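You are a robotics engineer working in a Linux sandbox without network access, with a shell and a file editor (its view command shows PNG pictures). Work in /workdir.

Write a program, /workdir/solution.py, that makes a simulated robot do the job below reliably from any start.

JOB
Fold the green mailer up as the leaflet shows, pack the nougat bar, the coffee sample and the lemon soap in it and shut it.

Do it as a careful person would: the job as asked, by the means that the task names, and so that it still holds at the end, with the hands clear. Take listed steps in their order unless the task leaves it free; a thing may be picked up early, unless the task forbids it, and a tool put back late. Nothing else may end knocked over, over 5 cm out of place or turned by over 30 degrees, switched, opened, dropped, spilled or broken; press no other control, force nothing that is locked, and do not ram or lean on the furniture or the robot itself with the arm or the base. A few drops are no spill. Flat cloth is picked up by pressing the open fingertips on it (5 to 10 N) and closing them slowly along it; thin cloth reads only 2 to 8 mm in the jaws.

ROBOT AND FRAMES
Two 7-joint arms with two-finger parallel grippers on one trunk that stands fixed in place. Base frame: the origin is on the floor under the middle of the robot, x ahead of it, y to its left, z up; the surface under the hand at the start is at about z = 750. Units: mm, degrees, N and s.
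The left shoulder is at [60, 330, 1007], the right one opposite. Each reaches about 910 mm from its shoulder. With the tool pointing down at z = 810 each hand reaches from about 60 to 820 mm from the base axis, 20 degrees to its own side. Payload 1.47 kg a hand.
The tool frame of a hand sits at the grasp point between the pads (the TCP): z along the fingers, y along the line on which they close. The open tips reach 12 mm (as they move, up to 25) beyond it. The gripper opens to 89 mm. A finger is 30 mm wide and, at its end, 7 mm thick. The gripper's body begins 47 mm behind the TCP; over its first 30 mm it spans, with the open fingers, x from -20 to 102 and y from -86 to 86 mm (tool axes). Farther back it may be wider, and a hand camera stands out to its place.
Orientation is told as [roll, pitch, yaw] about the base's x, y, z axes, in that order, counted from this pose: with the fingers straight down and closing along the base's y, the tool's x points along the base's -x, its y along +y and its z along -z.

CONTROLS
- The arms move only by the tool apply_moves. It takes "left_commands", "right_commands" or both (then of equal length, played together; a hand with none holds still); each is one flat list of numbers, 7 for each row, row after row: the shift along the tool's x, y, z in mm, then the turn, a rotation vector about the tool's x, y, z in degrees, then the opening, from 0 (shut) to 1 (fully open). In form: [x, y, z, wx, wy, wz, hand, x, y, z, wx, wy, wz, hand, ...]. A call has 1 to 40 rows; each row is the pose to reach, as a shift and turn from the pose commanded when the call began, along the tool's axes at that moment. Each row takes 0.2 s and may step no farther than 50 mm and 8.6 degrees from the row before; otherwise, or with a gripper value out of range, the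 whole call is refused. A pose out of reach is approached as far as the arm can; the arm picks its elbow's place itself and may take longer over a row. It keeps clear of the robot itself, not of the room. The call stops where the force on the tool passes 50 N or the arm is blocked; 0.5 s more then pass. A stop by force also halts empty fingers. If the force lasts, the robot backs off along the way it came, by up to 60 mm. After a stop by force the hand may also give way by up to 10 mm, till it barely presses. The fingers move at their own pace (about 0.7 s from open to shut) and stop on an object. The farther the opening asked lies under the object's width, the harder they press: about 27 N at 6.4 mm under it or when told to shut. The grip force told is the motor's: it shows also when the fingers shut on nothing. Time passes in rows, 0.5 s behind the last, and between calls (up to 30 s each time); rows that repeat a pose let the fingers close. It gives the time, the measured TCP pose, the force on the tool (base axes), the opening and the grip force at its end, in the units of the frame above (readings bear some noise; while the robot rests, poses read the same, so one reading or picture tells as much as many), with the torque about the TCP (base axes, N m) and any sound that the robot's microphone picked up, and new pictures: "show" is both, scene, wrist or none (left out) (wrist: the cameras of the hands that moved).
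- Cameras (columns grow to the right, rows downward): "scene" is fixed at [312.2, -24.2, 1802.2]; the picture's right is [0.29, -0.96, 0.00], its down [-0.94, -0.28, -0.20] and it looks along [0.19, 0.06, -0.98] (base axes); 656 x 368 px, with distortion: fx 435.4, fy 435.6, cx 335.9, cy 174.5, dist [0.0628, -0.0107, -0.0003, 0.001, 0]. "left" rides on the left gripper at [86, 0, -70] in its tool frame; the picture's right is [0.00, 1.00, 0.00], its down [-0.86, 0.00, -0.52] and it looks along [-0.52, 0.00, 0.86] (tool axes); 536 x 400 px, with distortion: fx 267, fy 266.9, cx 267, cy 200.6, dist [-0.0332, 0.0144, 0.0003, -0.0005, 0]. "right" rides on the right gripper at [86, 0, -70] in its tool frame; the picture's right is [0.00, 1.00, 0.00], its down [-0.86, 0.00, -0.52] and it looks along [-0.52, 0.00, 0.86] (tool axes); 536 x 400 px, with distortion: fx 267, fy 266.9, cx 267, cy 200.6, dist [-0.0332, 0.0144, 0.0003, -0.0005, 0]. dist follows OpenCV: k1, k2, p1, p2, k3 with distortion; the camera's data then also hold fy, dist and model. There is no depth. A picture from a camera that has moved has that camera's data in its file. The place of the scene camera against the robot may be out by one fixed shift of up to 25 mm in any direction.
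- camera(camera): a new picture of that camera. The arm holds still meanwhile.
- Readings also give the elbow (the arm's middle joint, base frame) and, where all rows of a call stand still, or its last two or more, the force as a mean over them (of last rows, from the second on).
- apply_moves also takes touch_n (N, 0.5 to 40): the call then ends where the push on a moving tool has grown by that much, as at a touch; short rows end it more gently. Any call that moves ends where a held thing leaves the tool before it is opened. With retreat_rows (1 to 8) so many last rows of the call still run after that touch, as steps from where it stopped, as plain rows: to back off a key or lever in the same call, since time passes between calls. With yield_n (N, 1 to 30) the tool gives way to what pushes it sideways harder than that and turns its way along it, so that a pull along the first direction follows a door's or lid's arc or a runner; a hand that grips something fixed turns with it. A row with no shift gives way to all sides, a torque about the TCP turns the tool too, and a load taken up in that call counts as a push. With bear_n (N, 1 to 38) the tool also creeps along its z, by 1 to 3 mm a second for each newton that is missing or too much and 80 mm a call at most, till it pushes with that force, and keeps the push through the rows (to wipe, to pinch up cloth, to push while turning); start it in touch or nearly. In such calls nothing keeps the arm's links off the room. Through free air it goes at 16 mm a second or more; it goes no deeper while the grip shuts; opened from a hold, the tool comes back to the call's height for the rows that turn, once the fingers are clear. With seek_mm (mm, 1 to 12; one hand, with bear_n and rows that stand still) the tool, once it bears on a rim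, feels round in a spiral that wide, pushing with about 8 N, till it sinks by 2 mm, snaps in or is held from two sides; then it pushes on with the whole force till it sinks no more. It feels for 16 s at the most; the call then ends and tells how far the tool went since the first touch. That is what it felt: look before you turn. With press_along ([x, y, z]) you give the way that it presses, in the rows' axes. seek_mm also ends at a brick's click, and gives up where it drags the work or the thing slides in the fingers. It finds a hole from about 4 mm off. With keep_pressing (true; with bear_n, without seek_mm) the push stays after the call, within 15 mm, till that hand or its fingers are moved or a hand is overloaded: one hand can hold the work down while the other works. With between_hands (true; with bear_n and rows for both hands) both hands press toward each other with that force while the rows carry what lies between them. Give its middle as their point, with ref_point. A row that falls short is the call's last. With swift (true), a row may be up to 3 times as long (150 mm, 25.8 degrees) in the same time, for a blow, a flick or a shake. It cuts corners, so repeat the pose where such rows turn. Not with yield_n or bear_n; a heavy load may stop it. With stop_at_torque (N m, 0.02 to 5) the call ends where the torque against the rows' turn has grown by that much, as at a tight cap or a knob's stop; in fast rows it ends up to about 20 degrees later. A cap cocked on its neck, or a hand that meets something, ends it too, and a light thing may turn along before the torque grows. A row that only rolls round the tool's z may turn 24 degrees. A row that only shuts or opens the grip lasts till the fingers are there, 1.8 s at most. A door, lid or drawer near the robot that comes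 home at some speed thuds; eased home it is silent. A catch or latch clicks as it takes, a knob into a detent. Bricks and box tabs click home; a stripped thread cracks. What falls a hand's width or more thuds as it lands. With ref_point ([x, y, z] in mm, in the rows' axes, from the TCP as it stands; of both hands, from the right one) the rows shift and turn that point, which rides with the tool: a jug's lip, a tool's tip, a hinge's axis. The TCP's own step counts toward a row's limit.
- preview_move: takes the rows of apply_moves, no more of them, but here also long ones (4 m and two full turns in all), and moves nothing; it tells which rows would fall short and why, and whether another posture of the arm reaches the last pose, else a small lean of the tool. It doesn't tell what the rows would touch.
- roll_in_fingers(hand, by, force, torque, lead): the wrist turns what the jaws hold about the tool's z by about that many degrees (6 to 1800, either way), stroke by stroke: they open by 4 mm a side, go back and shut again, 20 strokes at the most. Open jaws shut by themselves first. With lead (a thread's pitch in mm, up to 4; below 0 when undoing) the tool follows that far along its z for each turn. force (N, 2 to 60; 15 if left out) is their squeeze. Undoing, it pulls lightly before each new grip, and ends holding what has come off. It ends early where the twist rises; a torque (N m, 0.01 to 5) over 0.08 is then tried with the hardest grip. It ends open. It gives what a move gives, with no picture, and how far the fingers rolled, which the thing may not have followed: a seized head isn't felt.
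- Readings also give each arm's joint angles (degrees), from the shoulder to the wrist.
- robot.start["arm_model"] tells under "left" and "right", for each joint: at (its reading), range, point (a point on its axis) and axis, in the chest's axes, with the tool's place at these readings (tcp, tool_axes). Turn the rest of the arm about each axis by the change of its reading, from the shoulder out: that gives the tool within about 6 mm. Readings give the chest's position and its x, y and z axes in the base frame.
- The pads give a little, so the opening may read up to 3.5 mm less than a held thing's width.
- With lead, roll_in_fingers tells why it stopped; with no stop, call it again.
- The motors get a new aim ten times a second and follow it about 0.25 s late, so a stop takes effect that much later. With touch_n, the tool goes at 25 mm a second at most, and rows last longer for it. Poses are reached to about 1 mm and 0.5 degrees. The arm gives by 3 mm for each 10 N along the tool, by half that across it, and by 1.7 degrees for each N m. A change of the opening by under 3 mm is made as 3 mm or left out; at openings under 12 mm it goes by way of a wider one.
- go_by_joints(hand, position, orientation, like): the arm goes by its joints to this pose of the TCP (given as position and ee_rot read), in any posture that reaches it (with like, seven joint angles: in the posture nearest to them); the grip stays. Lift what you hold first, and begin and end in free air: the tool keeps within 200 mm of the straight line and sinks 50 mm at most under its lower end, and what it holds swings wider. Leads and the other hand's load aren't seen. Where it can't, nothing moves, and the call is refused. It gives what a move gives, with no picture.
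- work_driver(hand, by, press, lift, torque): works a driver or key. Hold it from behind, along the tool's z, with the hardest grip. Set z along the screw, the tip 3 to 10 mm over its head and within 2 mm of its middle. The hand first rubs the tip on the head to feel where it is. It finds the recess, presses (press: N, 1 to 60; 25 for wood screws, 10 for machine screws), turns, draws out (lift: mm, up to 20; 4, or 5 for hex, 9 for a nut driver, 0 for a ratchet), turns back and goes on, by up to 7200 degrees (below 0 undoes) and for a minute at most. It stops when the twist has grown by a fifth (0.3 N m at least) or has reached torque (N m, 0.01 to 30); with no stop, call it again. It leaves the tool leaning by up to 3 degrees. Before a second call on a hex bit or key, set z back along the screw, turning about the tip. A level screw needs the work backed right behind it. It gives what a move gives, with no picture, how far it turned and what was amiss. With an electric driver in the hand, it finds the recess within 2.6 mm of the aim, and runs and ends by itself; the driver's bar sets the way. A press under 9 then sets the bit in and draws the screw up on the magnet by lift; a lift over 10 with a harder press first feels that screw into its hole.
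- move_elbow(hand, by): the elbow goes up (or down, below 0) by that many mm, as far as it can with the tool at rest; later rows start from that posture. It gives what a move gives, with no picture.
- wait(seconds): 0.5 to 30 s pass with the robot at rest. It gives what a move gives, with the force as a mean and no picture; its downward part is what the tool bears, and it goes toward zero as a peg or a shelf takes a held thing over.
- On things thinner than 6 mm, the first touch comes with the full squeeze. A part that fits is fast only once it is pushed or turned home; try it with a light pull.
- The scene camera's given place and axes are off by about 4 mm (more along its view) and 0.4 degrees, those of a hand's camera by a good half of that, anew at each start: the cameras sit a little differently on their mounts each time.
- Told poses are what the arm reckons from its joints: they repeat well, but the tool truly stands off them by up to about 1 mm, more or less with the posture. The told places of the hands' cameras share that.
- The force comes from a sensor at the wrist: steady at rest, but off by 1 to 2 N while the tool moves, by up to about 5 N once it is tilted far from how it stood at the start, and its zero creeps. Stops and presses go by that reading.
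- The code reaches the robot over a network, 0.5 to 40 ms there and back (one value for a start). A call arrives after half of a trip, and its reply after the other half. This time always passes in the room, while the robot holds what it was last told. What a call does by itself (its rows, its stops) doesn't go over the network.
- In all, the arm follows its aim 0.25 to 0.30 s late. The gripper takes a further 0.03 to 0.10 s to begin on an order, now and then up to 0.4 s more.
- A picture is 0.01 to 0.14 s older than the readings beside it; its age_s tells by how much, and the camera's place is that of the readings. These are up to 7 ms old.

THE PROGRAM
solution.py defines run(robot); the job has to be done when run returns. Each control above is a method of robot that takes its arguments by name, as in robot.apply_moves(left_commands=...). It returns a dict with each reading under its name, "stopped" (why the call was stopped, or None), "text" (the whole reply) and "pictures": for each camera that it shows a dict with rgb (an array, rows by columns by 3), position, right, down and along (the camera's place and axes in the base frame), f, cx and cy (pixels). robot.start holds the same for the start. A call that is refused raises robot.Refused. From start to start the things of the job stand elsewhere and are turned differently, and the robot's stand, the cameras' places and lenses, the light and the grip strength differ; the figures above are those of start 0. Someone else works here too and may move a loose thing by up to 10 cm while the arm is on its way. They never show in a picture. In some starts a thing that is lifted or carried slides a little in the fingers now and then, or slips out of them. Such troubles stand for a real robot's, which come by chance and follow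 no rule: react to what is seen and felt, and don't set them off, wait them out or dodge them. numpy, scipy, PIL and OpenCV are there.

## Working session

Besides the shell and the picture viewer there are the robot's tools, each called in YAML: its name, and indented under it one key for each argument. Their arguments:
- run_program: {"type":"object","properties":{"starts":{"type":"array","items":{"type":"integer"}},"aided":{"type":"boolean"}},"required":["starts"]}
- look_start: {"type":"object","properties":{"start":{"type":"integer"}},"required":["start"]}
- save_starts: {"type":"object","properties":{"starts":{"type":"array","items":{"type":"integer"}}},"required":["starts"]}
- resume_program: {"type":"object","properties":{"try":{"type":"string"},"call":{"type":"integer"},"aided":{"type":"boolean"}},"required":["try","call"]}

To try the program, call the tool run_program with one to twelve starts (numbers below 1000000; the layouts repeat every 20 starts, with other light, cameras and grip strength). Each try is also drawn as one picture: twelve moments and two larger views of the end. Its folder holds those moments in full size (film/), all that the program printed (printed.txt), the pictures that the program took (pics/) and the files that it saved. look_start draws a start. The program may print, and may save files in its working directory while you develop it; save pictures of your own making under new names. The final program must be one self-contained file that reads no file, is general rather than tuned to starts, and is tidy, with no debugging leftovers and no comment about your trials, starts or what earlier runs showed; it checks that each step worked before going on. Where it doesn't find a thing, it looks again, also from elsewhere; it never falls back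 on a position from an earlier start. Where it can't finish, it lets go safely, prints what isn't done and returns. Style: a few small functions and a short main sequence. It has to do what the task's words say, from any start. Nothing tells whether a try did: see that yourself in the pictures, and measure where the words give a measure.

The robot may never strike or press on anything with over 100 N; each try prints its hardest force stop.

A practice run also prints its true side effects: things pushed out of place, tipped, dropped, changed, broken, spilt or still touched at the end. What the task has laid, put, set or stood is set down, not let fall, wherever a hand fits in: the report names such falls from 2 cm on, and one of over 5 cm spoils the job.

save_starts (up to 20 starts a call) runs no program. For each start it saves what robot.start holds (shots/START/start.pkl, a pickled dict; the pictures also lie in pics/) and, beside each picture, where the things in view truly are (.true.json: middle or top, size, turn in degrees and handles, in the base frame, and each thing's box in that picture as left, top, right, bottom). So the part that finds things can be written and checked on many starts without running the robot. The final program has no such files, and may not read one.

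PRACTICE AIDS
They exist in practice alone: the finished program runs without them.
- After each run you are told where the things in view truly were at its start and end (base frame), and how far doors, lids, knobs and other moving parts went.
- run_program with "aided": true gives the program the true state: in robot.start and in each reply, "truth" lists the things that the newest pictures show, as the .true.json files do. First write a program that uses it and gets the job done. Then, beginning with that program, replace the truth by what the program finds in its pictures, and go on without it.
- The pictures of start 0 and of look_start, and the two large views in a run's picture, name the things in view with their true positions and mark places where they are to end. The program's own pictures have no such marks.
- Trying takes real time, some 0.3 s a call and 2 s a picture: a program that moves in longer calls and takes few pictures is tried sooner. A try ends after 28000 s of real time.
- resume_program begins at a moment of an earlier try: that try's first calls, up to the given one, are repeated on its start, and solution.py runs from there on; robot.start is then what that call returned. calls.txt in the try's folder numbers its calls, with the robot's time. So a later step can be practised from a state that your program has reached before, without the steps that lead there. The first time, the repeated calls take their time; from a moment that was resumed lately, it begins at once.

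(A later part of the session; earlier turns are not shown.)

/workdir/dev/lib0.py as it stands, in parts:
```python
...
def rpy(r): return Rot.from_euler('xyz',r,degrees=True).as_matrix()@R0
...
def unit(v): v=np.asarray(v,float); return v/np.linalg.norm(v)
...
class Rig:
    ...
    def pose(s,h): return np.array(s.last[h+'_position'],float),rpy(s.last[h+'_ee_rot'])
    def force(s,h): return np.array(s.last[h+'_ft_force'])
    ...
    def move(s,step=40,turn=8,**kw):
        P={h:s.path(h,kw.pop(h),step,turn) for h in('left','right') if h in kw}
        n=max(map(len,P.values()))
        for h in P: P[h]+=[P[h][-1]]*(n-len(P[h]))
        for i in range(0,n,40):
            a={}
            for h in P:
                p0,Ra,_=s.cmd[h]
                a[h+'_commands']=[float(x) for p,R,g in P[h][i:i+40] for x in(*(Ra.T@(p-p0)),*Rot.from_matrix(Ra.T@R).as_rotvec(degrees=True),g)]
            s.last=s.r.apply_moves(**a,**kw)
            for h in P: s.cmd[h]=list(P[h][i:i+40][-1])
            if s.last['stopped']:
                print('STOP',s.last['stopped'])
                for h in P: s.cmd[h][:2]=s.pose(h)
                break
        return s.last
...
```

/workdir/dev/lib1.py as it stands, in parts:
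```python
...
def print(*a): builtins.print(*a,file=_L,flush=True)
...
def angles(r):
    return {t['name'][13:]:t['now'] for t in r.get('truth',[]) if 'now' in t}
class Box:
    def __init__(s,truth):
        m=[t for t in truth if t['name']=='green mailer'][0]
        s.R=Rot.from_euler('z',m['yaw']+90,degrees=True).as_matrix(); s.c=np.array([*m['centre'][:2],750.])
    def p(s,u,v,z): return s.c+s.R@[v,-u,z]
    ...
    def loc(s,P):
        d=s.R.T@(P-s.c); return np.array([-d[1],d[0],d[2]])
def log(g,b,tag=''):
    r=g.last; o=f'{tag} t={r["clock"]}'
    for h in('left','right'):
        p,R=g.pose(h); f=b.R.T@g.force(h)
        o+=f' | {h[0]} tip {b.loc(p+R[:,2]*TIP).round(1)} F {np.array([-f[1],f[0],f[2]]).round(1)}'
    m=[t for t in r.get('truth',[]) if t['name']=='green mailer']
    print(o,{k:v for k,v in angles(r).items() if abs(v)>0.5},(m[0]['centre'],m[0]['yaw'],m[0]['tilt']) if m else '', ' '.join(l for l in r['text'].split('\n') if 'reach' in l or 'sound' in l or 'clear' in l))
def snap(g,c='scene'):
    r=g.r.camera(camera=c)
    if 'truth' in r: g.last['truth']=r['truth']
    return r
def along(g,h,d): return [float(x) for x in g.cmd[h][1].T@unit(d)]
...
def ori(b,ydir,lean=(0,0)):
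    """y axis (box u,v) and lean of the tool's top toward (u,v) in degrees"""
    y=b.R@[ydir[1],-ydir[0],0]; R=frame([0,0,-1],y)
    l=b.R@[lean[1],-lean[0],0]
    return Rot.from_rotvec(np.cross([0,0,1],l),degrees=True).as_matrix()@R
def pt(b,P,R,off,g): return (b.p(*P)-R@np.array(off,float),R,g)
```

run_program:
  starts: [19]
  aided: true

```text
start 19: the program ran to its end; ended at 38 s after 15 calls; force stops 0; side effects: sample box is still touched; picture: runs/010_start19/film.png
truly, at the start (base frame, mm): green mailer middle [435.0, 9.0, 751.0], turned -84.0 degrees; nougat bar middle [524.0, 352.0, 767.0], turned 99.0 degrees; green mailer inside top [439.0, 10.0, 753.0], turned -84.0 degrees; coffee sample middle [514.0, -423.0, 767.0], turned 5.0 degrees; lemon soap middle [499.0, -332.0, 767.0], turned 14.0 degrees; green mailer left outer wall middle [421.0, 131.0, 751.0], turned to -0.0 degrees (shut 90.0, open 0.0); green mailer left back ear middle [508.0, 134.0, 751.0], turned to 0.0 degrees (shut 90.0, open 0.0); green mailer left wall top middle [418.0, 163.0, 751.0], turned to 0.0 degrees (shut 90.0, open 0.0); green mailer left inner wall middle [414.0, 195.0, 751.0], turned to 0.0 degrees (shut 90.0, open 0.0); green mailer back wall middle [522.0, 19.0, 751.0], turned to -0.0 degrees (shut 90.0, open 0.0); green mailer left front ear middle [336.0, 115.0, 751.0], turned to -0.0 degrees (shut 90.0, open 0.0); green mailer front wall middle [348.0, 0.0, 751.0], turned to 0.0 degrees (shut 90.0, open 0.0); green mailer left lid wing middle [598.0, 131.0, 751.0], turned to 0.0 degrees (shut 90.0, open 0.0); green mailer lid middle [608.0, 28.0, 751.0], turned to -0.0 degrees (shut 90.0, open 0.0); green mailer right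 inner wall middle [455.0, -176.0, 751.0], turned to 0.0 degrees (shut 90.0, open 0.0); green mailer right outer wall middle [448.0, -112.0, 751.0], turned to -0.0 degrees (shut 90.0, open 0.0)
truly, at the end (base frame, mm): green mailer middle [437.0, 8.0, 751.0], turned -84.0 degrees; nougat bar middle [524.0, 352.0, 767.0], turned 99.0 degrees; green mailer inside top [441.0, 8.0, 753.0], turned -84.0 degrees; coffee sample middle [514.0, -423.0, 767.0], turned 5.0 degrees; lemon soap middle [499.0, -332.0, 767.0], turned 14.0 degrees; green mailer front wall middle [350.0, -2.0, 752.0], turned to -0.0 degrees (shut 90.0, open 0.0); green mailer back wall middle [525.0, 17.0, 752.0], turned to 0.1 degrees (shut 90.0, open 0.0); green mailer right front ear middle [364.0, -117.0, 752.0], turned to 0.0 degrees (shut 90.0, open 0.0); green mailer right outer wall middle [451.0, -114.0, 752.0], turned to 0.0 degrees (shut 90.0, open 0.0); green mailer left outer wall middle [424.0, 130.0, 752.0], turned to 0.3 degrees (shut 90.0, open 0.0); green mailer right back ear middle [536.0, -98.0, 752.0], turned to 0.0 degrees (shut 90.0, open 0.0); green mailer left back ear middle [511.0, 133.0, 752.0], turned to 0.0 degrees (shut 90.0, open 0.0); green mailer left front ear middle [339.0, 114.0, 752.0], turned to 0.0 degrees (shut 90.0, open 0.0); green mailer lid middle [611.0, 27.0, 752.0], turned to -0.1 degrees (shut 90.0, open 0.0); green mailer right wall top middle [454.0, -146.0, 752.0], turned to -0.0 degrees (shut 90.0, open 0.0); green mailer left wall top middle [420.0, 162.0, 752.0], turned to -0.0 degrees (shut 90.0, open 0.0)
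truly, parts that move: green mailer left outer wall turns from 90 (shut) to 0 (open) degrees: -0 at the start, -0 to 0.3 on the way, 0.3 at the end; green mailer left back ear turns from 90 (shut) to 0 (open) degrees: 0 at the start, 0 to 0 on the way, 0 at the end; green mailer left wall top turns from 90 (shut) to 0 (open) degrees: 0 at the start, 0 to 0 on the way, -0 at the end; green mailer left inner wall turns from 90 (shut) to 0 (open) degrees: 0 at the start, 0 to 0 on the way, 0 at the end; green mailer back wall turns from 90 (shut) to 0 (open) degrees: -0 at the start, -0 to 0.1 on the way, 0.1 at the end; green mailer left front ear turns from 90 (shut) to 0 (open) degrees: -0 at the start, -0 to -0 on the way, 0 at the end; green mailer front wall turns from 90 (shut) to 0 (open) degrees: 0 at the start, 0 to 0.1 on the way, -0 at the end; green mailer left lid wing turns from 90 (shut) to 0 (open) degrees: 0 at the start, 0 to 0 on the way, 0 at the end
```

```bash
cd /workdir; dev/L
```

```text
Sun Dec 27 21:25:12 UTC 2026
/workdir/runs/010_start19
 t=9.9 | l tip [-238.6   36.6  176. ] F [-0.   0.   0.2] | r tip [  -0.  -156.8   -0.1] F [ 2.1 -1.2  6.5] {} ([435.0, 9.0, 751.0], -84.0, 0) 
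drag t=11.3 | l tip [-238.7   36.6  176. ] F [0.1 0.1 0.2] | r tip [   1.1 -155.9   -0.3] F [-3.1 -1.6  5.6] {} ([435.0, 9.0, 751.0], -84.0, 0) 
drag t=12.6 | l tip [-238.6   36.6  176. ] F [-0.1  0.2  0.5] | r tip [   4.2 -155.    -0.4] F [-3.9 -0.4  6.4] {} ([435.0, 9.0, 751.0], -84.0, 0) 
drag t=14.2 | l tip [-238.7   36.6  176. ] F [0.  0.1 0.2] | r tip [   6.9 -154.5   -0.1] F [-4.7 -1.   7.9] {} ([435.0, 9.0, 751.0], -84.0, 0) 
 t=17.9 | l tip [-0.4 24.6  8.9] F [ 0.1 -0.  -0.1] | r tip [   5.3 -130.2    2.7] F [0.  0.1 0. ] {} ([435.0, 9.0, 751.0], -84.0, 0) 
STOP stopped in row 4 (right hand): the force on the tool changed by as much as was asked; the commanded pose now lies on the row's line, as far along as the tool got
 t=19.1 | l tip [-0.5 24.7  9.3] F [ 0.1 -0.1  0. ] | r tip [   5.2 -129.9   -0.4] F [0.  0.2 0. ] {} ([435.0, 9.0, 751.0], -84.0, 0) 
 t=22.0 | l tip [ 2.7 26.9  2.6] F [-5.  -6.6 29.4] | r tip [  19.5 -129.3    0.1] F [-0.2  0.  -0.1] {} ([437.0, 8.0, 751.0], -84.0, 0) 
[  18.7 -106.8    2.8] t=23.7 | l tip [ 2.7 27.1  2.6] F [-4.9 -6.3 29.3] | r tip [  18.7 -113.3    2.4] F [ 0.3 -4.4  7. ] {} ([437.0, 8.0, 751.0], -84.0, 0) 
3[  20.1 -103.3    3. ] t=24.7 | l tip [ 2.7 27.1  2.6] F [-4.9 -6.3 29.3] | r tip [  20.1 -109.8    2.6] F [0.3 0.3 0.6] {} ([437.0, 8.0, 751.0], -84.0, 0) 
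off[  19.8 -128.5    3.3] t=27.0 | l tip [ 2.7 27.3  2.6] F [-5.  -6.1 29.3] | r tip [  19.9 -135.     2.9] F [ 0.   0.3 -0.3] {} ([437.0, 8.0, 751.0], -84.0, 0) 
wait[  19.9 -128.4    3.2] t=37.5 | l tip [ 2.9 27.6  2.7] F [-4.5 -5.8 28.8] | r tip [  19.9 -134.9    2.8] F [ 0.1  0.2 -0.2] {} ([437.0, 8.0, 751.0], -84.0, 0) 
```

```bash
cd /workdir; cat > dev/e2.py <<'E'
def run(robot):
    g=Rig(robot); b=Box(robot.start['truth'])
    RL=ori(b,(1,0),(0,12)); RR=ori(b,(0,1),(0,-8))
    g.move(left=[([400,300,1000],rpy([0,0,90])),([450,250,950],RL,.5)],right=[([400,-250,950],RR,.5)])
    off=[0,-22,23.8]
    g.move(right=[pt(b,(30,-122,80),RR,off,.5),pt(b,(30,-122,6),RR,off,.5)])
    g.move(left=[pt(b,(10,25,100),RL,[0,0,24],.5),pt(b,(10,25,10),RL,[0,0,24],.5)]); log(g,b)
    g.move(right=[pt(b,(30,-122,-5),RR,off,.5)],touch_n=2,step=2); log(g,b)
    g.move(left=[(None,None)]*8,bear_n=30,keep_pressing=True,press_along=along(g,'left',[0,0,-1])); log(g,b)
    d=along(g,'right',b.R@[1,0,0])
    def lg(t):
        p,R=g.pose('right'); log(g,b,str(t)+str(b.loc(p+R@off).round(1)))
    g.move(right=[(None,None)]*6,bear_n=9,press_along=d); lg('')
    a0=0
    for a in list(range(3,31,3))+[35,40,45]:
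        t0,t=np.radians([a0,a]); a0=a
        g.move(right=[(g.cmd['right'][0]+b.R@[57*(np.cos(t0)-np.cos(t)),0,57*(np.sin(t)-np.sin(t0))],None)],step=1.6,bear_n=9,press_along=along(g,'right',b.R@[np.cos(t),0,-np.sin(t)])); lg(a)
        if np.linalg.norm(g.force('right'))<1.5: break
    g.cmd['right'][0]=g.pose('right')[0]
    g.move(right=[(g.cmd['right'][0]+b.R@[-15,0,0],None)],step=3); lg('off')
    g.last=robot.wait(seconds=10); lg('wait')
E
cat dev/lib0.py dev/lib1.py dev/e2.py > solution.py
```

```text
(no output)
```

run_program:
  starts: [19]
  aided: true

```text
start 19: the program ran to its end; ended at 41 s after 21 calls; force stops 1, the hardest at 50 N; side effects: none; picture: runs/011_start19/film.png
truly, at the start (base frame, mm): green mailer middle [435.0, 9.0, 751.0], turned -84.0 degrees; nougat bar middle [524.0, 352.0, 767.0], turned 99.0 degrees; green mailer inside top [439.0, 10.0, 753.0], turned -84.0 degrees; coffee sample middle [514.0, -423.0, 767.0], turned 5.0 degrees; lemon soap middle [499.0, -332.0, 767.0], turned 14.0 degrees; green mailer left outer wall middle [421.0, 131.0, 751.0], turned to -0.0 degrees (shut 90.0, open 0.0); green mailer left back ear middle [508.0, 134.0, 751.0], turned to 0.0 degrees (shut 90.0, open 0.0); green mailer left wall top middle [418.0, 163.0, 751.0], turned to 0.0 degrees (shut 90.0, open 0.0); green mailer left inner wall middle [414.0, 195.0, 751.0], turned to 0.0 degrees (shut 90.0, open 0.0); green mailer back wall middle [522.0, 19.0, 751.0], turned to -0.0 degrees (shut 90.0, open 0.0); green mailer left front ear middle [336.0, 115.0, 751.0], turned to -0.0 degrees (shut 90.0, open 0.0); green mailer front wall middle [348.0, 0.0, 751.0], turned to 0.0 degrees (shut 90.0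, open 0.0); green mailer left lid wing middle [598.0, 131.0, 751.0], turned to 0.0 degrees (shut 90.0, open 0.0); green mailer lid middle [608.0, 28.0, 751.0], turned to -0.0 degrees (shut 90.0, open 0.0); green mailer right inner wall middle [455.0, -176.0, 751.0], turned to 0.0 degrees (shut 90.0, open 0.0); green mailer right outer wall middle [448.0, -112.0, 751.0], turned to -0.0 degrees (shut 90.0, open 0.0)
truly, at the end (base frame, mm): green mailer middle [483.0, 13.0, 752.0], turned -83.0 degrees; nougat bar middle [524.0, 352.0, 767.0], turned 99.0 degrees; green mailer inside top [487.0, 14.0, 753.0], turned -83.0 degrees; coffee sample middle [514.0, -423.0, 767.0], turned 5.0 degrees; lemon soap middle [499.0, -332.0, 767.0], turned 14.0 degrees; green mailer front wall middle [396.0, 3.0, 752.0], turned to -0.2 degrees (shut 90.0, open 0.0); green mailer right front ear middle [410.0, -112.0, 752.0], turned to -0.0 degrees (shut 90.0, open 0.0); green mailer back wall middle [570.0, 23.0, 752.0], turned to 0.1 degrees (shut 90.0, open 0.0); green mailer right outer wall middle [497.0, -108.0, 752.0], turned to 0.1 degrees (shut 90.0, open 0.0); green mailer left outer wall middle [469.0, 135.0, 752.0], turned to -0.0 degrees (shut 90.0, open 0.0); green mailer right wall top middle [501.0, -141.0, 752.0], turned to -0.0 degrees (shut 90.0, open 0.0); green mailer right back ear middle [582.0, -92.0, 752.0], turned to 0.2 degrees (shut 90.0, open 0.0); green mailer left front ear middle [383.0, 118.0, 752.0], turned to -0.0 degrees (shut 90.0, open 0.0); green mailer left back ear middle [555.0, 139.0, 752.0], turned to 0.0 degrees (shut 90.0, open 0.0); green mailer left wall top middle [465.0, 167.0, 752.0], turned to -0.0 degrees (shut 90.0, open 0.0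); green mailer right inner wall middle [505.0, -172.0, 752.0], turned to -0.0 degrees (shut 90.0, open 0.0)
truly, parts that move: green mailer left outer wall turns from 90 (shut) to 0 (open) degrees: -0 at the start, -0 to 0.1 on the way, -0 at the end; green mailer left back ear turns from 90 (shut) to 0 (open) degrees: 0 at the start, 0 to 0 on the way, 0 at the end; green mailer left wall top turns from 90 (shut) to 0 (open) degrees: 0 at the start, 0 to 0 on the way, -0 at the end; green mailer left inner wall turns from 90 (shut) to 0 (open) degrees: 0 at the start, 0 to 0 on the way, 0 at the end; green mailer back wall turns from 90 (shut) to 0 (open) degrees: -0 at the start, -0 to 4 on the way, 0.1 at the end; green mailer left front ear turns from 90 (shut) to 0 (open) degrees: -0 at the start, -0 to -0 on the way, -0 at the end; green mailer front wall turns from 90 (shut) to 0 (open) degrees: 0 at the start, -0.2 to 11.1 on the way, -0.2 at the end; green mailer left lid wing turns from 90 (shut) to 0 (open) degrees: 0 at the start, 0 to 0 on the way, 0 at the end
```

```bash
cd /workdir; dev/L
```

```text
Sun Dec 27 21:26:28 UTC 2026
/workdir/runs/011_start19
 t=10.5 | l tip [10.4 25.5  9.7] F [0.2 0.1 0. ] | r tip [  30.  -100.3    8.1] F [-0.1  0.1  0. ] {} ([435.0, 9.0, 751.0], -84.0, 0) 
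STOP stopped in row 5 (right hand): the force on the tool changed by as much as was asked; the commanded pose now lies on the row's line, as far along as the tool got
 t=12.1 | l tip [ 9.6 25.3  9.7] F [-0.   0.   0.2] | r tip [  29.7 -100.     2.6] F [-0.1  0.2  0. ] {} ([435.0, 9.0, 751.0], -84.0, 0) 
STOP stopped in row 5 (left hand): the force on the tool passed its limit at 50 N (the readings are from after the stop); the commanded pose is now the measured one
 t=13.5 | l tip [11.1 27.1  5. ] F [-0.5 -0.3  3.1] | r tip [ 30.4 -99.9   2.9] F [-0.1 -0.1 -0.4] {} ([436.0, 8.0, 751.0], -84.0, 0) 
[  30.9 -106.9    0.2] t=15.3 | l tip [11.8 26.9  5.1] F [0.2 1.2 2.1] | r tip [ 30.8 -85.    2.4] F [ 0.2 -3.1  0.8] {} ([444.0, 8.0, 751.0], -84.0, 0) 
3[  30.5 -103.5    2.4] t=16.2 | l tip [11.7 27.1  5.3] F [-0.1  1.4  2.3] | r tip [ 30.4 -81.6   4.7] F [-0.1 -3.2 -0.8] {'front wall': 1.2} ([448.0, 9.0, 752.0], -84.0, 0) 
6[ 30.1 -99.8   5.6] t=17.2 | l tip [11.8 27.1  5.6] F [-0.   1.9  2.7] | r tip [ 30.  -78.    7.9] F [ 0.1 -3.6 -0.8] {'front wall': 2.4, 'back wall': 1.0} ([451.0, 9.0, 752.0], -84.0, 1) 
9[ 30.6 -97.8   7.9] t=18.1 | l tip [12.  27.3  5.8] F [0.3 2.4 3.3] | r tip [ 30.5 -75.9  10.1] F [-0.2 -4.3 -1.1] {'front wall': 3.0, 'back wall': 1.4} ([453.0, 9.0, 753.0], -84.0, 1) 
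12[ 31.3 -94.5   9.5] t=19.1 | l tip [12.  28.   6.1] F [0.2 2.6 3.8] | r tip [ 31.2 -72.6  11.7] F [-0.1 -4.6 -0.9] {'front wall': 3.9, 'back wall': 1.6} ([456.0, 9.0, 753.0], -84.0, 2) 
15[ 30.6 -91.5  12. ] t=20.1 | l tip [11.8 28.4  6.5] F [0.1 3.  4.3] | r tip [ 30.5 -69.6  14.2] F [ 0.1 -5.2 -1.2] {'front wall': 5.3, 'back wall': 2.0} ([459.0, 10.0, 754.0], -84.0, 2) 
18[ 30.8 -88.4  14.3] t=21.0 | l tip [11.8 28.8  6.7] F [0.3 3.4 4.7] | r tip [ 30.7 -66.5  16.5] F [-0.1 -4.9 -1.2] {'front wall': 5.9, 'back wall': 2.5} ([461.0, 10.0, 754.0], -84.0, 3) 
21[ 30.9 -86.5  15.2] t=22.0 | l tip [11.9 29.1  6.9] F [0.3 3.5 4.9] | r tip [ 30.8 -64.6  17.4] F [ 0.3 -6.  -1.2] {'front wall': 6.7, 'back wall': 2.6} ([463.0, 10.0, 754.0], -84.0, 3) 
24[ 30.8 -83.   17.4] t=22.9 | l tip [11.9 29.3  7.2] F [0.1 3.8 5.1] | r tip [ 30.7 -61.1  19.6] F [-0.  -5.9 -1.4] {'front wall': 7.9, 'back wall': 2.9} ([466.0, 10.0, 754.0], -84.0, 3) 
27[ 30.9 -79.8  19. ] t=23.9 | l tip [12.  29.5  7.4] F [0.2 3.9 5.4] | r tip [ 30.8 -57.9  21.2] F [-0.  -5.9 -1.4] {'front wall': 9.1, 'back wall': 3.1} ([469.0, 11.0, 755.0], -84.0, 3) 
30[ 31.2 -77.5  20.4] t=24.8 | l tip [11.9 29.9  7.6] F [0.1 4.3 5.6] | r tip [ 31.  -55.6  22.6] F [ 0.4 -6.6 -1.5] {'front wall': 9.9, 'back wall': 3.2} ([471.0, 11.0, 755.0], -84.0, 3) 
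35[ 31.3 -73.   22. ] t=26.2 | l tip [12.  30.2  7.9] F [0.  5.1 6.2] | r tip [ 31.1 -51.1  24.2] F [ 0.2 -7.5 -2.3] {'front wall': 11.1, 'back wall': 3.3} ([475.0, 12.0, 755.0], -84.0, 3) 
40[ 31.1 -69.1  22.7] t=27.5 | l tip [11.8 32.1  8.9] F [0.1 8.1 6.1] | r tip [ 30.9 -47.2  24.9] F [  0.2 -10.4  -3.4] {'front wall': 11.0, 'back wall': 3.6} ([479.0, 12.0, 755.0], -84.0, 4) 
45[ 31.  -65.2  23.6] t=28.9 | l tip [11.2 33.2  9.3] F [ 0.4 11.5  6.1] | r tip [ 30.8 -43.3  26. ] F [  0.  -13.4  -3.9] {'front wall': 10.3, 'back wall': 4.0} ([483.0, 13.0, 756.0], -83.0, 4) 
off[ 31.4 -74.4  25.4] t=30.4 | l tip [13.1 27.2  8.4] F [-0.5  2.4  8.3] | r tip [ 31.3 -52.5  27.6] F [ 0.3 -2.1 -8. ] {} ([483.0, 13.0, 752.0], -83.0, 0) 
wait[ 31.  -74.1  25.8] t=40.9 | l tip [13.  27.5  8.6] F [-0.5  2.9  8.2] | r tip [ 30.9 -52.2  28. ] F [ 0.5 -2.4 -8.4] {} ([483.0, 13.0, 752.0], -83.0, 0) 
```

```bash
cd /workdir; python3 - <<'E'
s=open('dev/e2.py').read()
s=s.replace("    g.move(left=[(None,None)]*8,bear_n=30","    g.move(left=[pt(b,(10,25,-5),RL,[0,0,24],.5)],touch_n=2,step=2); log(g,b)\n    g.move(left=[(None,None)]*8,bear_n=28")
s=s.replace("ori(b,(1,0),(0,12))","ori(b,(1,0),(0,15))").replace("[35,40,45]","[34,38,42]")
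open('dev/e2.py','w').write(s)
E
cat dev/lib0.py dev/lib1.py dev/e2.py > solution.py
```

```text
(no output)
```

run_program:
  starts: [19]
  aided: true

```text
start 19: the program ran to its end; ended at 30 s after 10 calls; force stops 0; side effects: sample box is still touched; picture: runs/012_start19/film.png
truly, at the start (base frame, mm): green mailer middle [435.0, 9.0, 751.0], turned -84.0 degrees; nougat bar middle [524.0, 352.0, 767.0], turned 99.0 degrees; green mailer inside top [439.0, 10.0, 753.0], turned -84.0 degrees; coffee sample middle [514.0, -423.0, 767.0], turned 5.0 degrees; lemon soap middle [499.0, -332.0, 767.0], turned 14.0 degrees; green mailer left outer wall middle [421.0, 131.0, 751.0], turned to -0.0 degrees (shut 90.0, open 0.0); green mailer left back ear middle [508.0, 134.0, 751.0], turned to 0.0 degrees (shut 90.0, open 0.0); green mailer left wall top middle [418.0, 163.0, 751.0], turned to 0.0 degrees (shut 90.0, open 0.0); green mailer left inner wall middle [414.0, 195.0, 751.0], turned to 0.0 degrees (shut 90.0, open 0.0); green mailer back wall middle [522.0, 19.0, 751.0], turned to -0.0 degrees (shut 90.0, open 0.0); green mailer left front ear middle [336.0, 115.0, 751.0], turned to -0.0 degrees (shut 90.0, open 0.0); green mailer front wall middle [348.0, 0.0, 751.0], turned to 0.0 degrees (shut 90.0, open 0.0); green mailer left lid wing middle [598.0, 131.0, 751.0], turned to 0.0 degrees (shut 90.0, open 0.0); green mailer lid middle [608.0, 28.0, 751.0], turned to -0.0 degrees (shut 90.0, open 0.0); green mailer right inner wall middle [455.0, -176.0, 751.0], turned to 0.0 degrees (shut 90.0, open 0.0); green mailer right outer wall middle [448.0, -112.0, 751.0], turned to -0.0 degrees (shut 90.0, open 0.0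)
truly, at the end (base frame, mm): green mailer middle [437.0, 8.0, 751.0], turned -84.0 degrees; nougat bar middle [524.0, 352.0, 767.0], turned 99.0 degrees; green mailer inside top [441.0, 8.0, 753.0], turned -84.0 degrees; coffee sample middle [514.0, -423.0, 767.0], turned 5.0 degrees; lemon soap middle [499.0, -332.0, 767.0], turned 14.0 degrees; green mailer front wall middle [350.0, -2.0, 752.0], turned to -0.0 degrees (shut 90.0, open 0.0); green mailer back wall middle [525.0, 18.0, 752.0], turned to 0.1 degrees (shut 90.0, open 0.0); green mailer right front ear middle [363.0, -117.0, 752.0], turned to 0.0 degrees (shut 90.0, open 0.0); green mailer right outer wall middle [450.0, -114.0, 752.0], turned to 0.0 degrees (shut 90.0, open 0.0); green mailer right back ear middle [536.0, -98.0, 752.0], turned to 0.0 degrees (shut 90.0, open 0.0); green mailer left outer wall middle [424.0, 130.0, 752.0], turned to 0.3 degrees (shut 90.0, open 0.0); green mailer left back ear middle [511.0, 133.0, 752.0], turned to 0.3 degrees (shut 90.0, open 0.0); green mailer lid middle [610.0, 27.0, 752.0], turned to -0.1 degrees (shut 90.0, open 0.0); green mailer left front ear middle [338.0, 114.0, 752.0], turned to 0.0 degrees (shut 90.0, open 0.0); green mailer right wall top middle [454.0, -146.0, 752.0], turned to -0.0 degrees (shut 90.0, open 0.0); green mailer left wall top middle [420.0, 162.0, 752.0], turned to -0.0 degrees (shut 90.0, open 0.0)
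truly, parts that move: green mailer left outer wall turns from 90 (shut) to 0 (open) degrees: -0 at the start, -0 to 0.3 on the way, 0.3 at the end; green mailer left back ear turns from 90 (shut) to 0 (open) degrees: 0 at the start, 0 to 0.3 on the way, 0.3 at the end; green mailer left wall top turns from 90 (shut) to 0 (open) degrees: 0 at the start, 0 to 0 on the way, -0 at the end; green mailer left inner wall turns from 90 (shut) to 0 (open) degrees: 0 at the start, 0 to 0 on the way, 0 at the end; green mailer back wall turns from 90 (shut) to 0 (open) degrees: -0 at the start, -0 to 0.1 on the way, 0.1 at the end; green mailer left front ear turns from 90 (shut) to 0 (open) degrees: -0 at the start, -0 to -0 on the way, 0 at the end; green mailer front wall turns from 90 (shut) to 0 (open) degrees: 0 at the start, 0 to 0.1 on the way, -0 at the end; green mailer left lid wing turns from 90 (shut) to 0 (open) degrees: 0 at the start, 0 to 0 on the way, 0 at the end
```

```bash
cd /workdir; dev/L
```

```text
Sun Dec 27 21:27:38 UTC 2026
/workdir/runs/012_start19
 t=10.6 | l tip [ 9.9 24.9  9.9] F [0.4 0.7 0.4] | r tip [  30.5 -100.5    8.3] F [ 0.   0.2 -0.1] {} ([435.0, 9.0, 751.0], -84.0, 0) 
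STOP stopped in row 5 (right hand): the force on the tool changed by as much as was asked; the commanded pose now lies on the row's line, as far along as the tool got
 t=12.2 | l tip [ 9.4 24.5  9.7] F [-0.   0.   0.2] | r tip [  30.  -100.2    2.7] F [-0.3  0.   0.2] {} ([435.0, 9.0, 751.0], -84.0, 0) 
STOP stopped in row 4 (left hand): the force on the tool changed by as much as was asked; the commanded pose now lies on the row's line, as far along as the tool got
 t=13.5 | l tip [ 9.6 24.3  6.1] F [0.2 0.2 0.6] | r tip [  30.1 -100.3    2.7] F [-0.1  0.2  0.3] {} ([435.0, 9.0, 751.0], -84.0, 0) 
 t=15.7 | l tip [12.3 25.9  4.8] F [-5.  -7.6 27. ] | r tip [  29.9 -100.7    2.9] F [-0.1  0.1 -0.1] {} ([436.0, 8.0, 751.0], -84.0, 0) 
[  29.2 -107.7    2.8] t=17.4 | l tip [12.2 26.   4.8] F [-4.8 -7.4 27.1] | r tip [ 29.2 -85.8   5.1] F [ 0.  -2.4  4. ] {} ([437.0, 8.0, 751.0], -84.0, 0) 
3[  29.5 -103.1    3.2] t=18.4 | l tip [12.3 26.1  4.8] F [-4.8 -7.2 26.8] | r tip [ 29.6 -81.2   5.5] F [-0.3 -0.1  0.5] {} ([437.0, 8.0, 751.0], -84.0, 0) 
off[  30.6 -118.3    3.1] t=19.9 | l tip [12.3 26.2  4.8] F [-4.6 -7.1 27. ] | r tip [ 30.6 -96.4   5.5] F [-0.1  0.2 -0.1] {} ([437.0, 8.0, 751.0], -84.0, 0) 
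wait[  30.6 -118.2    3.1] t=30.4 | l tip [12.6 26.6  4.6] F [-4.4 -6.5 26.5] | r tip [ 30.6 -96.3   5.5] F [-0.1  0.3  0. ] {} ([437.0, 8.0, 751.0], -84.0, 0) 
```

```bash
cd /workdir; cat > dev/geo.py <<'E'
from scipy.spatial import cKDTree
def tipz(op): return float(np.interp(op,[0,8,18,31,44,58,71.3,80,89],[24.5,25,25.2,24.8,23.8,21.6,18.4,15.7,12]))
def _box(x,y,z,s=7):
    g=[np.linspace(a,c,max(2,int(abs(c-a)/s)+1)) for a,c in(x,y,z)]
    G=np.stack(np.meshgrid(*g,indexing='ij'),-1); m=np.ones(G.shape[:3],bool); m[1:-1,1:-1,1:-1]=False
    return G[m]
_GC={}
def gripper_points(op):
    op=round(op/4)*4
    if op in _GC: return _GC[op]
    t=tipz(op); h=op/2; P=[]
    ey,ez=np.interp(op,[0,44,89],[52,72,86]),np.interp(op,[0,44,89],[-38,-50,-68])
    for s in(1,-1):
        P+=[_box((-15,15),(s*h,s*(h+6.5)),(t-12,t),4),_box((-15,15),(s*h,s*(h+12.5)),(t-38,t-12),5),_box((-15,15),(s*h,s*(h+16)),(t-52,t-38))]
        for k in np.linspace(0,1,8): P.append(np.array([[x,s*((h+16)*(1-k)+ey*k),(t-44)*(1-k)+ez*k] for x in(-7,7)]))
        for k in np.linspace(0,1,6): P.append(np.array([[x,s*(50*(1-k)+ey*k),-85*(1-k)+ez*k] for x in(-7,7)]))
    for z in np.arange(-44,-151,-9):
        k=(-z-44)/106; P.append(_box((-22-16*k,30+8*k),(-54+8*k*k,54-8*k*k),(z,z)) if z==-44 else _box((-22-16*k,30+8*k),(-54+8*k*k,54-8*k*k),(z,z-1),9))
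    a=np.linspace(0,2*np.pi,28)
    for z in np.arange(-150,-290,-12): r=39 if z>-190 else 48; P.append(np.c_[r*np.cos(a),r*np.sin(a),z+0*a])
    P+=[_box((72,108),(-16,16),(-100,-62)),_box((-55,-25),(-28,28),(-120,-84)),np.linspace([38,0,-122],[80,0,-92],8)]
    _GC[op]=np.vstack(P); return _GC[op]
def cloud(p,R,g): return p+gripper_points(g*88.8)@R.T
def gap(a,c):
    return cKDTree(cloud(*a)).query(cloud(*c),distance_upper_bound=80)[0].min()
E
python3 - <<'E'
s=open('/workdir/dev/lib1.py').read()
s=s[:s.index('def log(')]+'''def log(g,b,tag='',off=None):
    r=g.last; o=f'{tag} t={r["clock"]}'
    for h in('left','right'):
        p,R=g.pose(h); f=b.R.T@g.force(h); q=R@off if off is not None and h=='right' else R[:,2]*tipz(r[h+'_opening'])
        o+=f' |{h[0]} {b.loc(p+q).round(1)} F{np.array([-f[1],f[0],f[2]]).round(1)}'
    o+=f' gap {min(99,gap(*[(*g.pose(h),r[h+"_opening"]/88.8) for h in("left","right")])):.0f}'
    m=[t for t in r.get('truth',[]) if t['name']=='green mailer']
    A=' '.join(''.join(w[0] for w in k.split())+f'={v:.0f}' for k,v in sorted(angles(r).items()) if abs(v)>0.9)
    print(o,A,(b.loc(np.array(m[0]['centre'])).round(),round(m[0]['yaw']-b.yaw),m[0]['tilt']) if m else '', ' '.join(l for l in r['text'].split('\\n') if 'reach' in l or 'sound' in l or 'clear' in l).replace('array',''))
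'''+s[s.index('def snap('):]
s=s.replace("s.c=np.array([*m['centre'][:2],750.])","s.c=np.array([*m['centre'][:2],750.]); s.yaw=m['yaw']")
open('/workdir/dev/lib1.py','w').write(s)
s=open('/workdir/dev/lib0.py').read()
s=s.replace("print('STOP',s.last['stopped'])","print('STOP',s.last['stopped'][:80])")
open('/workdir/dev/lib0.py','w').write(s)
E
cat > dev/e2.py <<'E'
def rot(ax,d): return Rot.from_rotvec(unit(ax)*d,degrees=True).as_matrix()
def run(robot):
    g=Rig(robot); b=Box(robot.start['truth'])
    V=b.R@[1,0,0]; U=b.R@[0,-1,0]; Z=np.array([0,0,1.])
    RL=ori(b,(1,0),(-10,20)); R1=ori(b,(-1,0))
    g.move(left=[([400,300,1000],rpy([0,0,90])),([450,250,950],RL,.4)],right=[([400,-250,950],R1,.6)])
    h=.6*88.8/2+3.2; t=tipz(.6*88.8)
    A=np.array([-15,h,t]); B=np.array([-15,-h,t])   # A is the finger at smaller u
    RA=rot(Z,-5)@R1
    g.move(right=[pt(b,(20,-121,80),RA,A,.6),pt(b,(20,-121,6),RA,A,.6)])
    g.move(left=[pt(b,(0,20,100),RL,[0,0,24],.4),pt(b,(0,20,12),RL,[0,0,24],.4)]); log(g,b,'',A)
    g.move(right=[pt(b,(20,-121,-5),RA,A,.6)],touch_n=2,step=2); log(g,b,'',A)
    g.move(left=[pt(b,(0,20,-5),RL,[0,0,24],.4)],touch_n=2,step=2); log(g,b,'',A)
    g.move(left=[(None,None)]*8,bear_n=20,keep_pressing=True,press_along=along(g,'left',-Z)); log(g,b,'',A)
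    g.move(right=[(g.cmd['right'][0]+V*12,None)],step=1,touch_n=2); log(g,b,'touch',A)
    def turn(pivot,Q,shift=(0,0,0),n=5,d=V,**k):
        p,R,_=g.cmd['right']; c=p+R@pivot
        g.move(right=[(c+shift-Q@R@pivot,Q@R)],step=1.5,turn=2,**k) if n==0 else g.move(right=[(c+shift-Q@R@pivot,Q@R)],step=1.5,turn=2,bear_n=n,press_along=along(g,'right',d))
    g.move(right=[(None,None)]*3,bear_n=5,press_along=along(g,'right',V)); log(g,b,'bear',A)
    turn(B,rot(V,7)); log(g,b,'rollA',A); log(g,b,'     ',B)
    turn(A,rot(Z,5)); log(g,b,'yaw',A)
    turn(B,rot(Z,5)); log(g,b,'yaw',B)
    turn(A,rot(V,-7),Z*4,8); log(g,b,'roll',B); log(g,b,'     ',A)
    for k in range(6):
        turn(A,np.eye(3),Z*4,8); log(g,b,'lift',B)
    g.cmd['right'][0]=g.pose('right')[0]
    def arc(a,m=10):
        t=np.radians(a); return pt(b,(65,-57-57*np.cos(t),57*np.sin(t)-m),R1,B,.6)
    for a in (45,60,75,90):
        g.move(right=[arc(a-7),arc(a)],step=3); log(g,b,a,B)
        p=g.cmd['right'][0]
        g.move(right=[(p-V*45-Z*0,None)],step=5); log(g,b,'off',B)
        g.move(right=[(p,None)],step=5); log(g,b,'on',B)
    g.move(right=[pt(b,(65,-110,30),R1,B,.6)],step=5,show='scene'); log(g,b,'off',B)
    g.last=robot.wait(seconds=10); log(g,b,'wait')
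E
cat dev/lib0.py dev/geo.py dev/lib1.py dev/e2.py > solution.py
```

```text
(no output)
```

run_program:
  starts: [19]
  aided: true

```text
start 19: the program ran to its end; ended at 73 s after 32 calls; force stops 0; side effects: sample box is still touched; picture: runs/013_start19/film.png
truly, at the start (base frame, mm): green mailer middle [435.0, 9.0, 751.0], turned -84.0 degrees; nougat bar middle [524.0, 352.0, 767.0], turned 99.0 degrees; green mailer inside top [439.0, 10.0, 753.0], turned -84.0 degrees; coffee sample middle [514.0, -423.0, 767.0], turned 5.0 degrees; lemon soap middle [499.0, -332.0, 767.0], turned 14.0 degrees; green mailer left outer wall middle [421.0, 131.0, 751.0], turned to -0.0 degrees (shut 90.0, open 0.0); green mailer left back ear middle [508.0, 134.0, 751.0], turned to 0.0 degrees (shut 90.0, open 0.0); green mailer left wall top middle [418.0, 163.0, 751.0], turned to 0.0 degrees (shut 90.0, open 0.0); green mailer left inner wall middle [414.0, 195.0, 751.0], turned to 0.0 degrees (shut 90.0, open 0.0); green mailer back wall middle [522.0, 19.0, 751.0], turned to -0.0 degrees (shut 90.0, open 0.0); green mailer left front ear middle [336.0, 115.0, 751.0], turned to -0.0 degrees (shut 90.0, open 0.0); green mailer front wall middle [348.0, 0.0, 751.0], turned to 0.0 degrees (shut 90.0, open 0.0); green mailer left lid wing middle [598.0, 131.0, 751.0], turned to 0.0 degrees (shut 90.0, open 0.0); green mailer lid middle [608.0, 28.0, 751.0], turned to -0.0 degrees (shut 90.0, open 0.0); green mailer right inner wall middle [455.0, -176.0, 751.0], turned to 0.0 degrees (shut 90.0, open 0.0); green mailer right outer wall middle [448.0, -112.0, 751.0], turned to -0.0 degrees (shut 90.0, open 0.0)
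truly, at the end (base frame, mm): green mailer middle [442.0, 1.0, 751.0], turned -82.0 degrees; nougat bar middle [524.0, 352.0, 767.0], turned 99.0 degrees; green mailer inside top [446.0, 2.0, 753.0], turned -82.0 degrees; coffee sample middle [514.0, -423.0, 767.0], turned 5.0 degrees; lemon soap middle [499.0, -332.0, 767.0], turned 14.0 degrees; green mailer back wall middle [530.0, 14.0, 751.0], turned to 0.0 degrees (shut 90.0, open 0.0); green mailer front wall middle [356.0, -11.0, 751.0], turned to -0.0 degrees (shut 90.0, open 0.0); green mailer right front ear middle [373.0, -126.0, 752.0], turned to 0.0 degrees (shut 90.0, open 0.0); green mailer left outer wall middle [425.0, 123.0, 752.0], turned to 0.0 degrees (shut 90.0, open 0.0); green mailer left back ear middle [512.0, 128.0, 752.0], turned to 0.0 degrees (shut 90.0, open 0.0); green mailer right outer wall middle [460.0, -120.0, 752.0], turned to 0.1 degrees (shut 90.0, open 0.0); green mailer right back ear middle [545.0, -101.0, 752.0], turned to 0.0 degrees (shut 90.0, open 0.0); green mailer lid middle [615.0, 26.0, 752.0], turned to 0.1 degrees (shut 90.0, open 0.0); green mailer left wall top middle [421.0, 155.0, 752.0], turned to -0.0 degrees (shut 90.0, open 0.0); green mailer left front ear middle [340.0, 104.0, 752.0], turned to 0.0 degrees (shut 90.0, open 0.0); green mailer right wall top middle [464.0, -152.0, 752.0], turned to -0.0 degrees (shut 90.0, open 0.0)
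truly, parts that move: green mailer left outer wall turns from 90 (shut) to 0 (open) degrees: -0 at the start, -0 to 0.1 on the way, 0 at the end; green mailer left back ear turns from 90 (shut) to 0 (open) degrees: 0 at the start, 0 to 0 on the way, 0 at the end; green mailer left wall top turns from 90 (shut) to 0 (open) degrees: 0 at the start, 0 to 0 on the way, -0 at the end; green mailer left inner wall turns from 90 (shut) to 0 (open) degrees: 0 at the start, 0 to 0 on the way, 0 at the end; green mailer back wall turns from 90 (shut) to 0 (open) degrees: -0 at the start, -0 to 0.1 on the way, 0 at the end; green mailer left front ear turns from 90 (shut) to 0 (open) degrees: -0 at the start, -0 to -0 on the way, 0 at the end; green mailer front wall turns from 90 (shut) to 0 (open) degrees: 0 at the start, 0 to 11.3 on the way, -0 at the end; green mailer left lid wing turns from 90 (shut) to 0 (open) degrees: 0 at the start, 0 to 0 on the way, 0 at the end
```

```bash
cd /workdir; dev/L
```

```text
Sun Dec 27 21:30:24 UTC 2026
/workdir/runs/013_start19
 t=10.5 |l [ 0.2 19.8 12.1] F[-0.1  0.1  0.4] |r [  20.2 -121.2    5.5] F[-0.3  0.1  0. ] gap 99  (array([-0.,  0.,  2.]), 0, 0) 
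STOP stopped in row 5 (right hand): the force on the tool changed by as much as was a
 t=12.0 |l [-0.  19.7 12. ] F[ 0.1 -0.1  0.4] |r [  20.4 -120.7    0.1] F[0.  0.1 0.2] gap 99  (array([-0.,  0.,  1.]), 0, 0) 
STOP stopped in row 3 (left hand): the force on the tool changed by as much as was as
 t=13.1 |l [ 0.  19.7 11.8] F[-0.2 -0.2  1.2] |r [  20.4 -120.9    0.1] F[ 0.1 -0.  -0.2] gap 99  (array([-0.,  0.,  1.]), 0, 0) 
 t=15.2 |l [ 0.9 22.9  4.1] F[-5.1 -3.6 18.9] |r [  20.2 -121.1    0.2] F[ 0.4 -0.  -0.1] gap 99  (array([6., 3., 1.]), 1, 0) 
STOP stopped in row 8 (right hand): the force on the tool changed by as much as was a
touch t=17.4 |l [ 1.  23.   4.1] F[-4.5 -3.5 18.9] |r [  19.8 -116.     0.2] F[ 0.3  0.1 -0.1] gap 99  (array([6., 3., 1.]), 1, 0) 
bear t=18.6 |l [ 1.  23.   4.1] F[-4.6 -3.2 18.8] |r [  19.7 -113.1   -0.1] F[ 1.1 -5.6  2.6] gap 99  (array([6., 3., 1.]), 1, 0) 
rollA t=19.9 |l [ 1.5 23.6  4.1] F[-3.7 -2.6 20.1] |r [  20.3 -112.1    6.9] F[-0.6 -3.8  0.8] gap 99 fw=6 (array([6., 4., 1.]), 1, 0) 
      t=19.9 |l [ 1.5 23.6  4.1] F[-3.7 -2.6 20.1] |r [  79.4 -117.     0.2] F[-0.6 -3.8  0.8] gap 99 fw=6 (array([6., 4., 1.]), 1, 0) 
yaw t=21.3 |l [ 1.5 23.6  4.1] F[-3.7 -2.6 19.7] |r [  20.2 -111.4    7.4] F[ 0.3 -5.   1.7] gap 99  (array([6., 4., 1.]), 1, 0) 
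yaw t=22.5 |l [ 1.6 23.9  4.1] F[-3.3 -2.1 19.8] |r [  79.8 -111.     0.2] F[ 0.8 -6.2  2.8] gap 99  (array([7., 4., 1.]), 1, 0) 
roll t=24.2 |l [ 2.2 25.3  4.1] F[-2.1 -0.2 18.3] |r [  81.3 -108.4    9.4] F[ 1.8 -5.2 -2.1] gap 79 fw=9 (array([8., 5., 1.]), 2, 0) 
      t=24.2 |l [ 2.2 25.3  4.1] F[-2.1 -0.2 18.3] |r [  21.9 -113.5    9.4] F[ 1.8 -5.2 -2.1] gap 79 fw=9 (array([8., 5., 1.]), 2, 0) 
lift t=25.4 |l [ 2.8 25.8  3.9] F[-3.1 -1.1 20.6] |r [  81.6 -107.    12.7] F[ 2.1 -6.  -2.4] gap 78 fw=11 (array([8., 6., 2.]), 2, 0) 
lift t=26.5 |l [ 3.  26.3  3.8] F[-2.5 -0.4 20.3] |r [ 79.6 -99.3  19.7] F[ 0.1 -0.  -0.2] gap 73  (array([9., 6., 1.]), 2, 0) 
lift t=27.7 |l [ 3.  26.3  3.8] F[-2.2 -0.2 19.7] |r [ 79.8 -89.5  23.5] F[ 0.   0.1 -0.1] gap 63  (array([9., 6., 1.]), 2, 0) 
lift t=28.9 |l [ 3.1 26.3  3.8] F[-2.2 -0.2 19.9] |r [ 80.1 -78.5  27.6] F[-0.1  0.  -0.1] gap 52  (array([9., 6., 1.]), 2, 0) 
lift t=30.0 |l [ 3.1 26.3  3.8] F[-2.1 -0.2 19.8] |r [ 79.4 -68.8  31.9] F[0.  0.1 0. ] gap 44  (array([9., 6., 1.]), 2, 0) 
lift t=31.2 |l [ 3.1 26.3  3.8] F[-2.1 -0.3 19.9] |r [ 79.3 -58.5  35.7] F[-0.1  0.1 -0.2] gap 35  (array([9., 6., 1.]), 2, 0) 
45 t=35.5 |l [ 3.1 26.3  4. ] F[-2.2  0.  19.8] |r [ 65.2 -97.2  29.9] F[ 0.   0.1 -0.1] gap 67  (array([9., 6., 1.]), 2, 0) 
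off t=37.9 |l [ 3.2 26.3  4. ] F[-1.9  0.2 19.5] |r [  65.4 -142.    29.4] F[ 0.1  0.4 -0.1] gap 99  (array([9., 6., 1.]), 2, 0) 
on t=40.2 |l [ 3.2 26.3  4. ] F[-1.9 -0.1 19.7] |r [ 65.8 -97.6  29.8] F[ 0.   0.3 -0.4] gap 68  (array([9., 6., 1.]), 2, 0) 
60 t=42.0 |l [ 3.2 26.3  4. ] F[-1.8 -0.1 19.5] |r [ 65.6 -85.6  38.6] F[ 0.   0.3 -0.3] gap 58  (array([9., 6., 1.]), 2, 0) 
off t=44.4 |l [ 3.3 26.3  4. ] F[-1.6  0.4 19. ] |r [  65.8 -130.4   39.2] F[-0.   0.6  0.2] gap 99  (array([9., 6., 1.]), 2, 0) 
on t=46.7 |l [ 3.3 26.3  4. ] F[-1.8 -0.2 20.1] |r [ 65.7 -85.3  38.8] F[-0.3  0.2 -0.3] gap 58  (array([9., 6., 1.]), 2, 0) 
75 t=48.5 |l [ 3.3 26.3  4. ] F[-1.8  0.4 19.4] |r [ 65.7 -71.9  44.3] F[-0.1  0.1 -0.2] gap 47  (array([9., 6., 1.]), 2, 0) 
off t=50.8 |l [ 3.4 26.3  4. ] F[-1.7  0.1 19.3] |r [  65.6 -116.9   44.6] F[-0.1  0.5 -0.3] gap 99  (array([9., 6., 1.]), 2, 0) 
on t=53.2 |l [ 3.4 26.3  4. ] F[-1.5  0.3 18.8] |r [ 65.3 -71.2  44.6] F[-0.2  0.  -0.1] gap 46  (array([9., 6., 1.]), 2, 0) 
90 t=54.9 |l [ 3.4 26.3  4. ] F[-1.6 -0.1 19.4] |r [ 65.6 -56.9  46.6] F[ 0.   0.3 -0.2] gap 33  (array([9., 6., 1.]), 2, 0) 
off t=57.3 |l [ 3.4 26.3  4. ] F[-1.3 -0.1 19.4] |r [  65.3 -101.8   46.5] F[-0.2  0.5 -0.3] gap 76  (array([9., 6., 1.]), 2, 0) 
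on t=59.6 |l [ 3.5 26.3  4. ] F[-1.4 -0.1 19.5] |r [ 65.6 -56.8  46.8] F[-0.2  0.3 -0.3] gap 33  (array([9., 6., 1.]), 2, 0) 
off t=62.6 |l [ 3.5 26.3  4. ] F[-1.5  0.1 19.3] |r [  65.8 -109.6   29.8] F[-0.1  0.5 -0.5] gap 80  (array([9., 6., 1.]), 2, 0) 
wait t=73.1 |l [ 3.6 26.3  3.9] F[-1.2  0.3 19.2] |r [  35.6 -124.8   29.2] F[-0.2  0.5 -0.2] gap 80  (array([9., 6., 1.]), 2, 0) 
```

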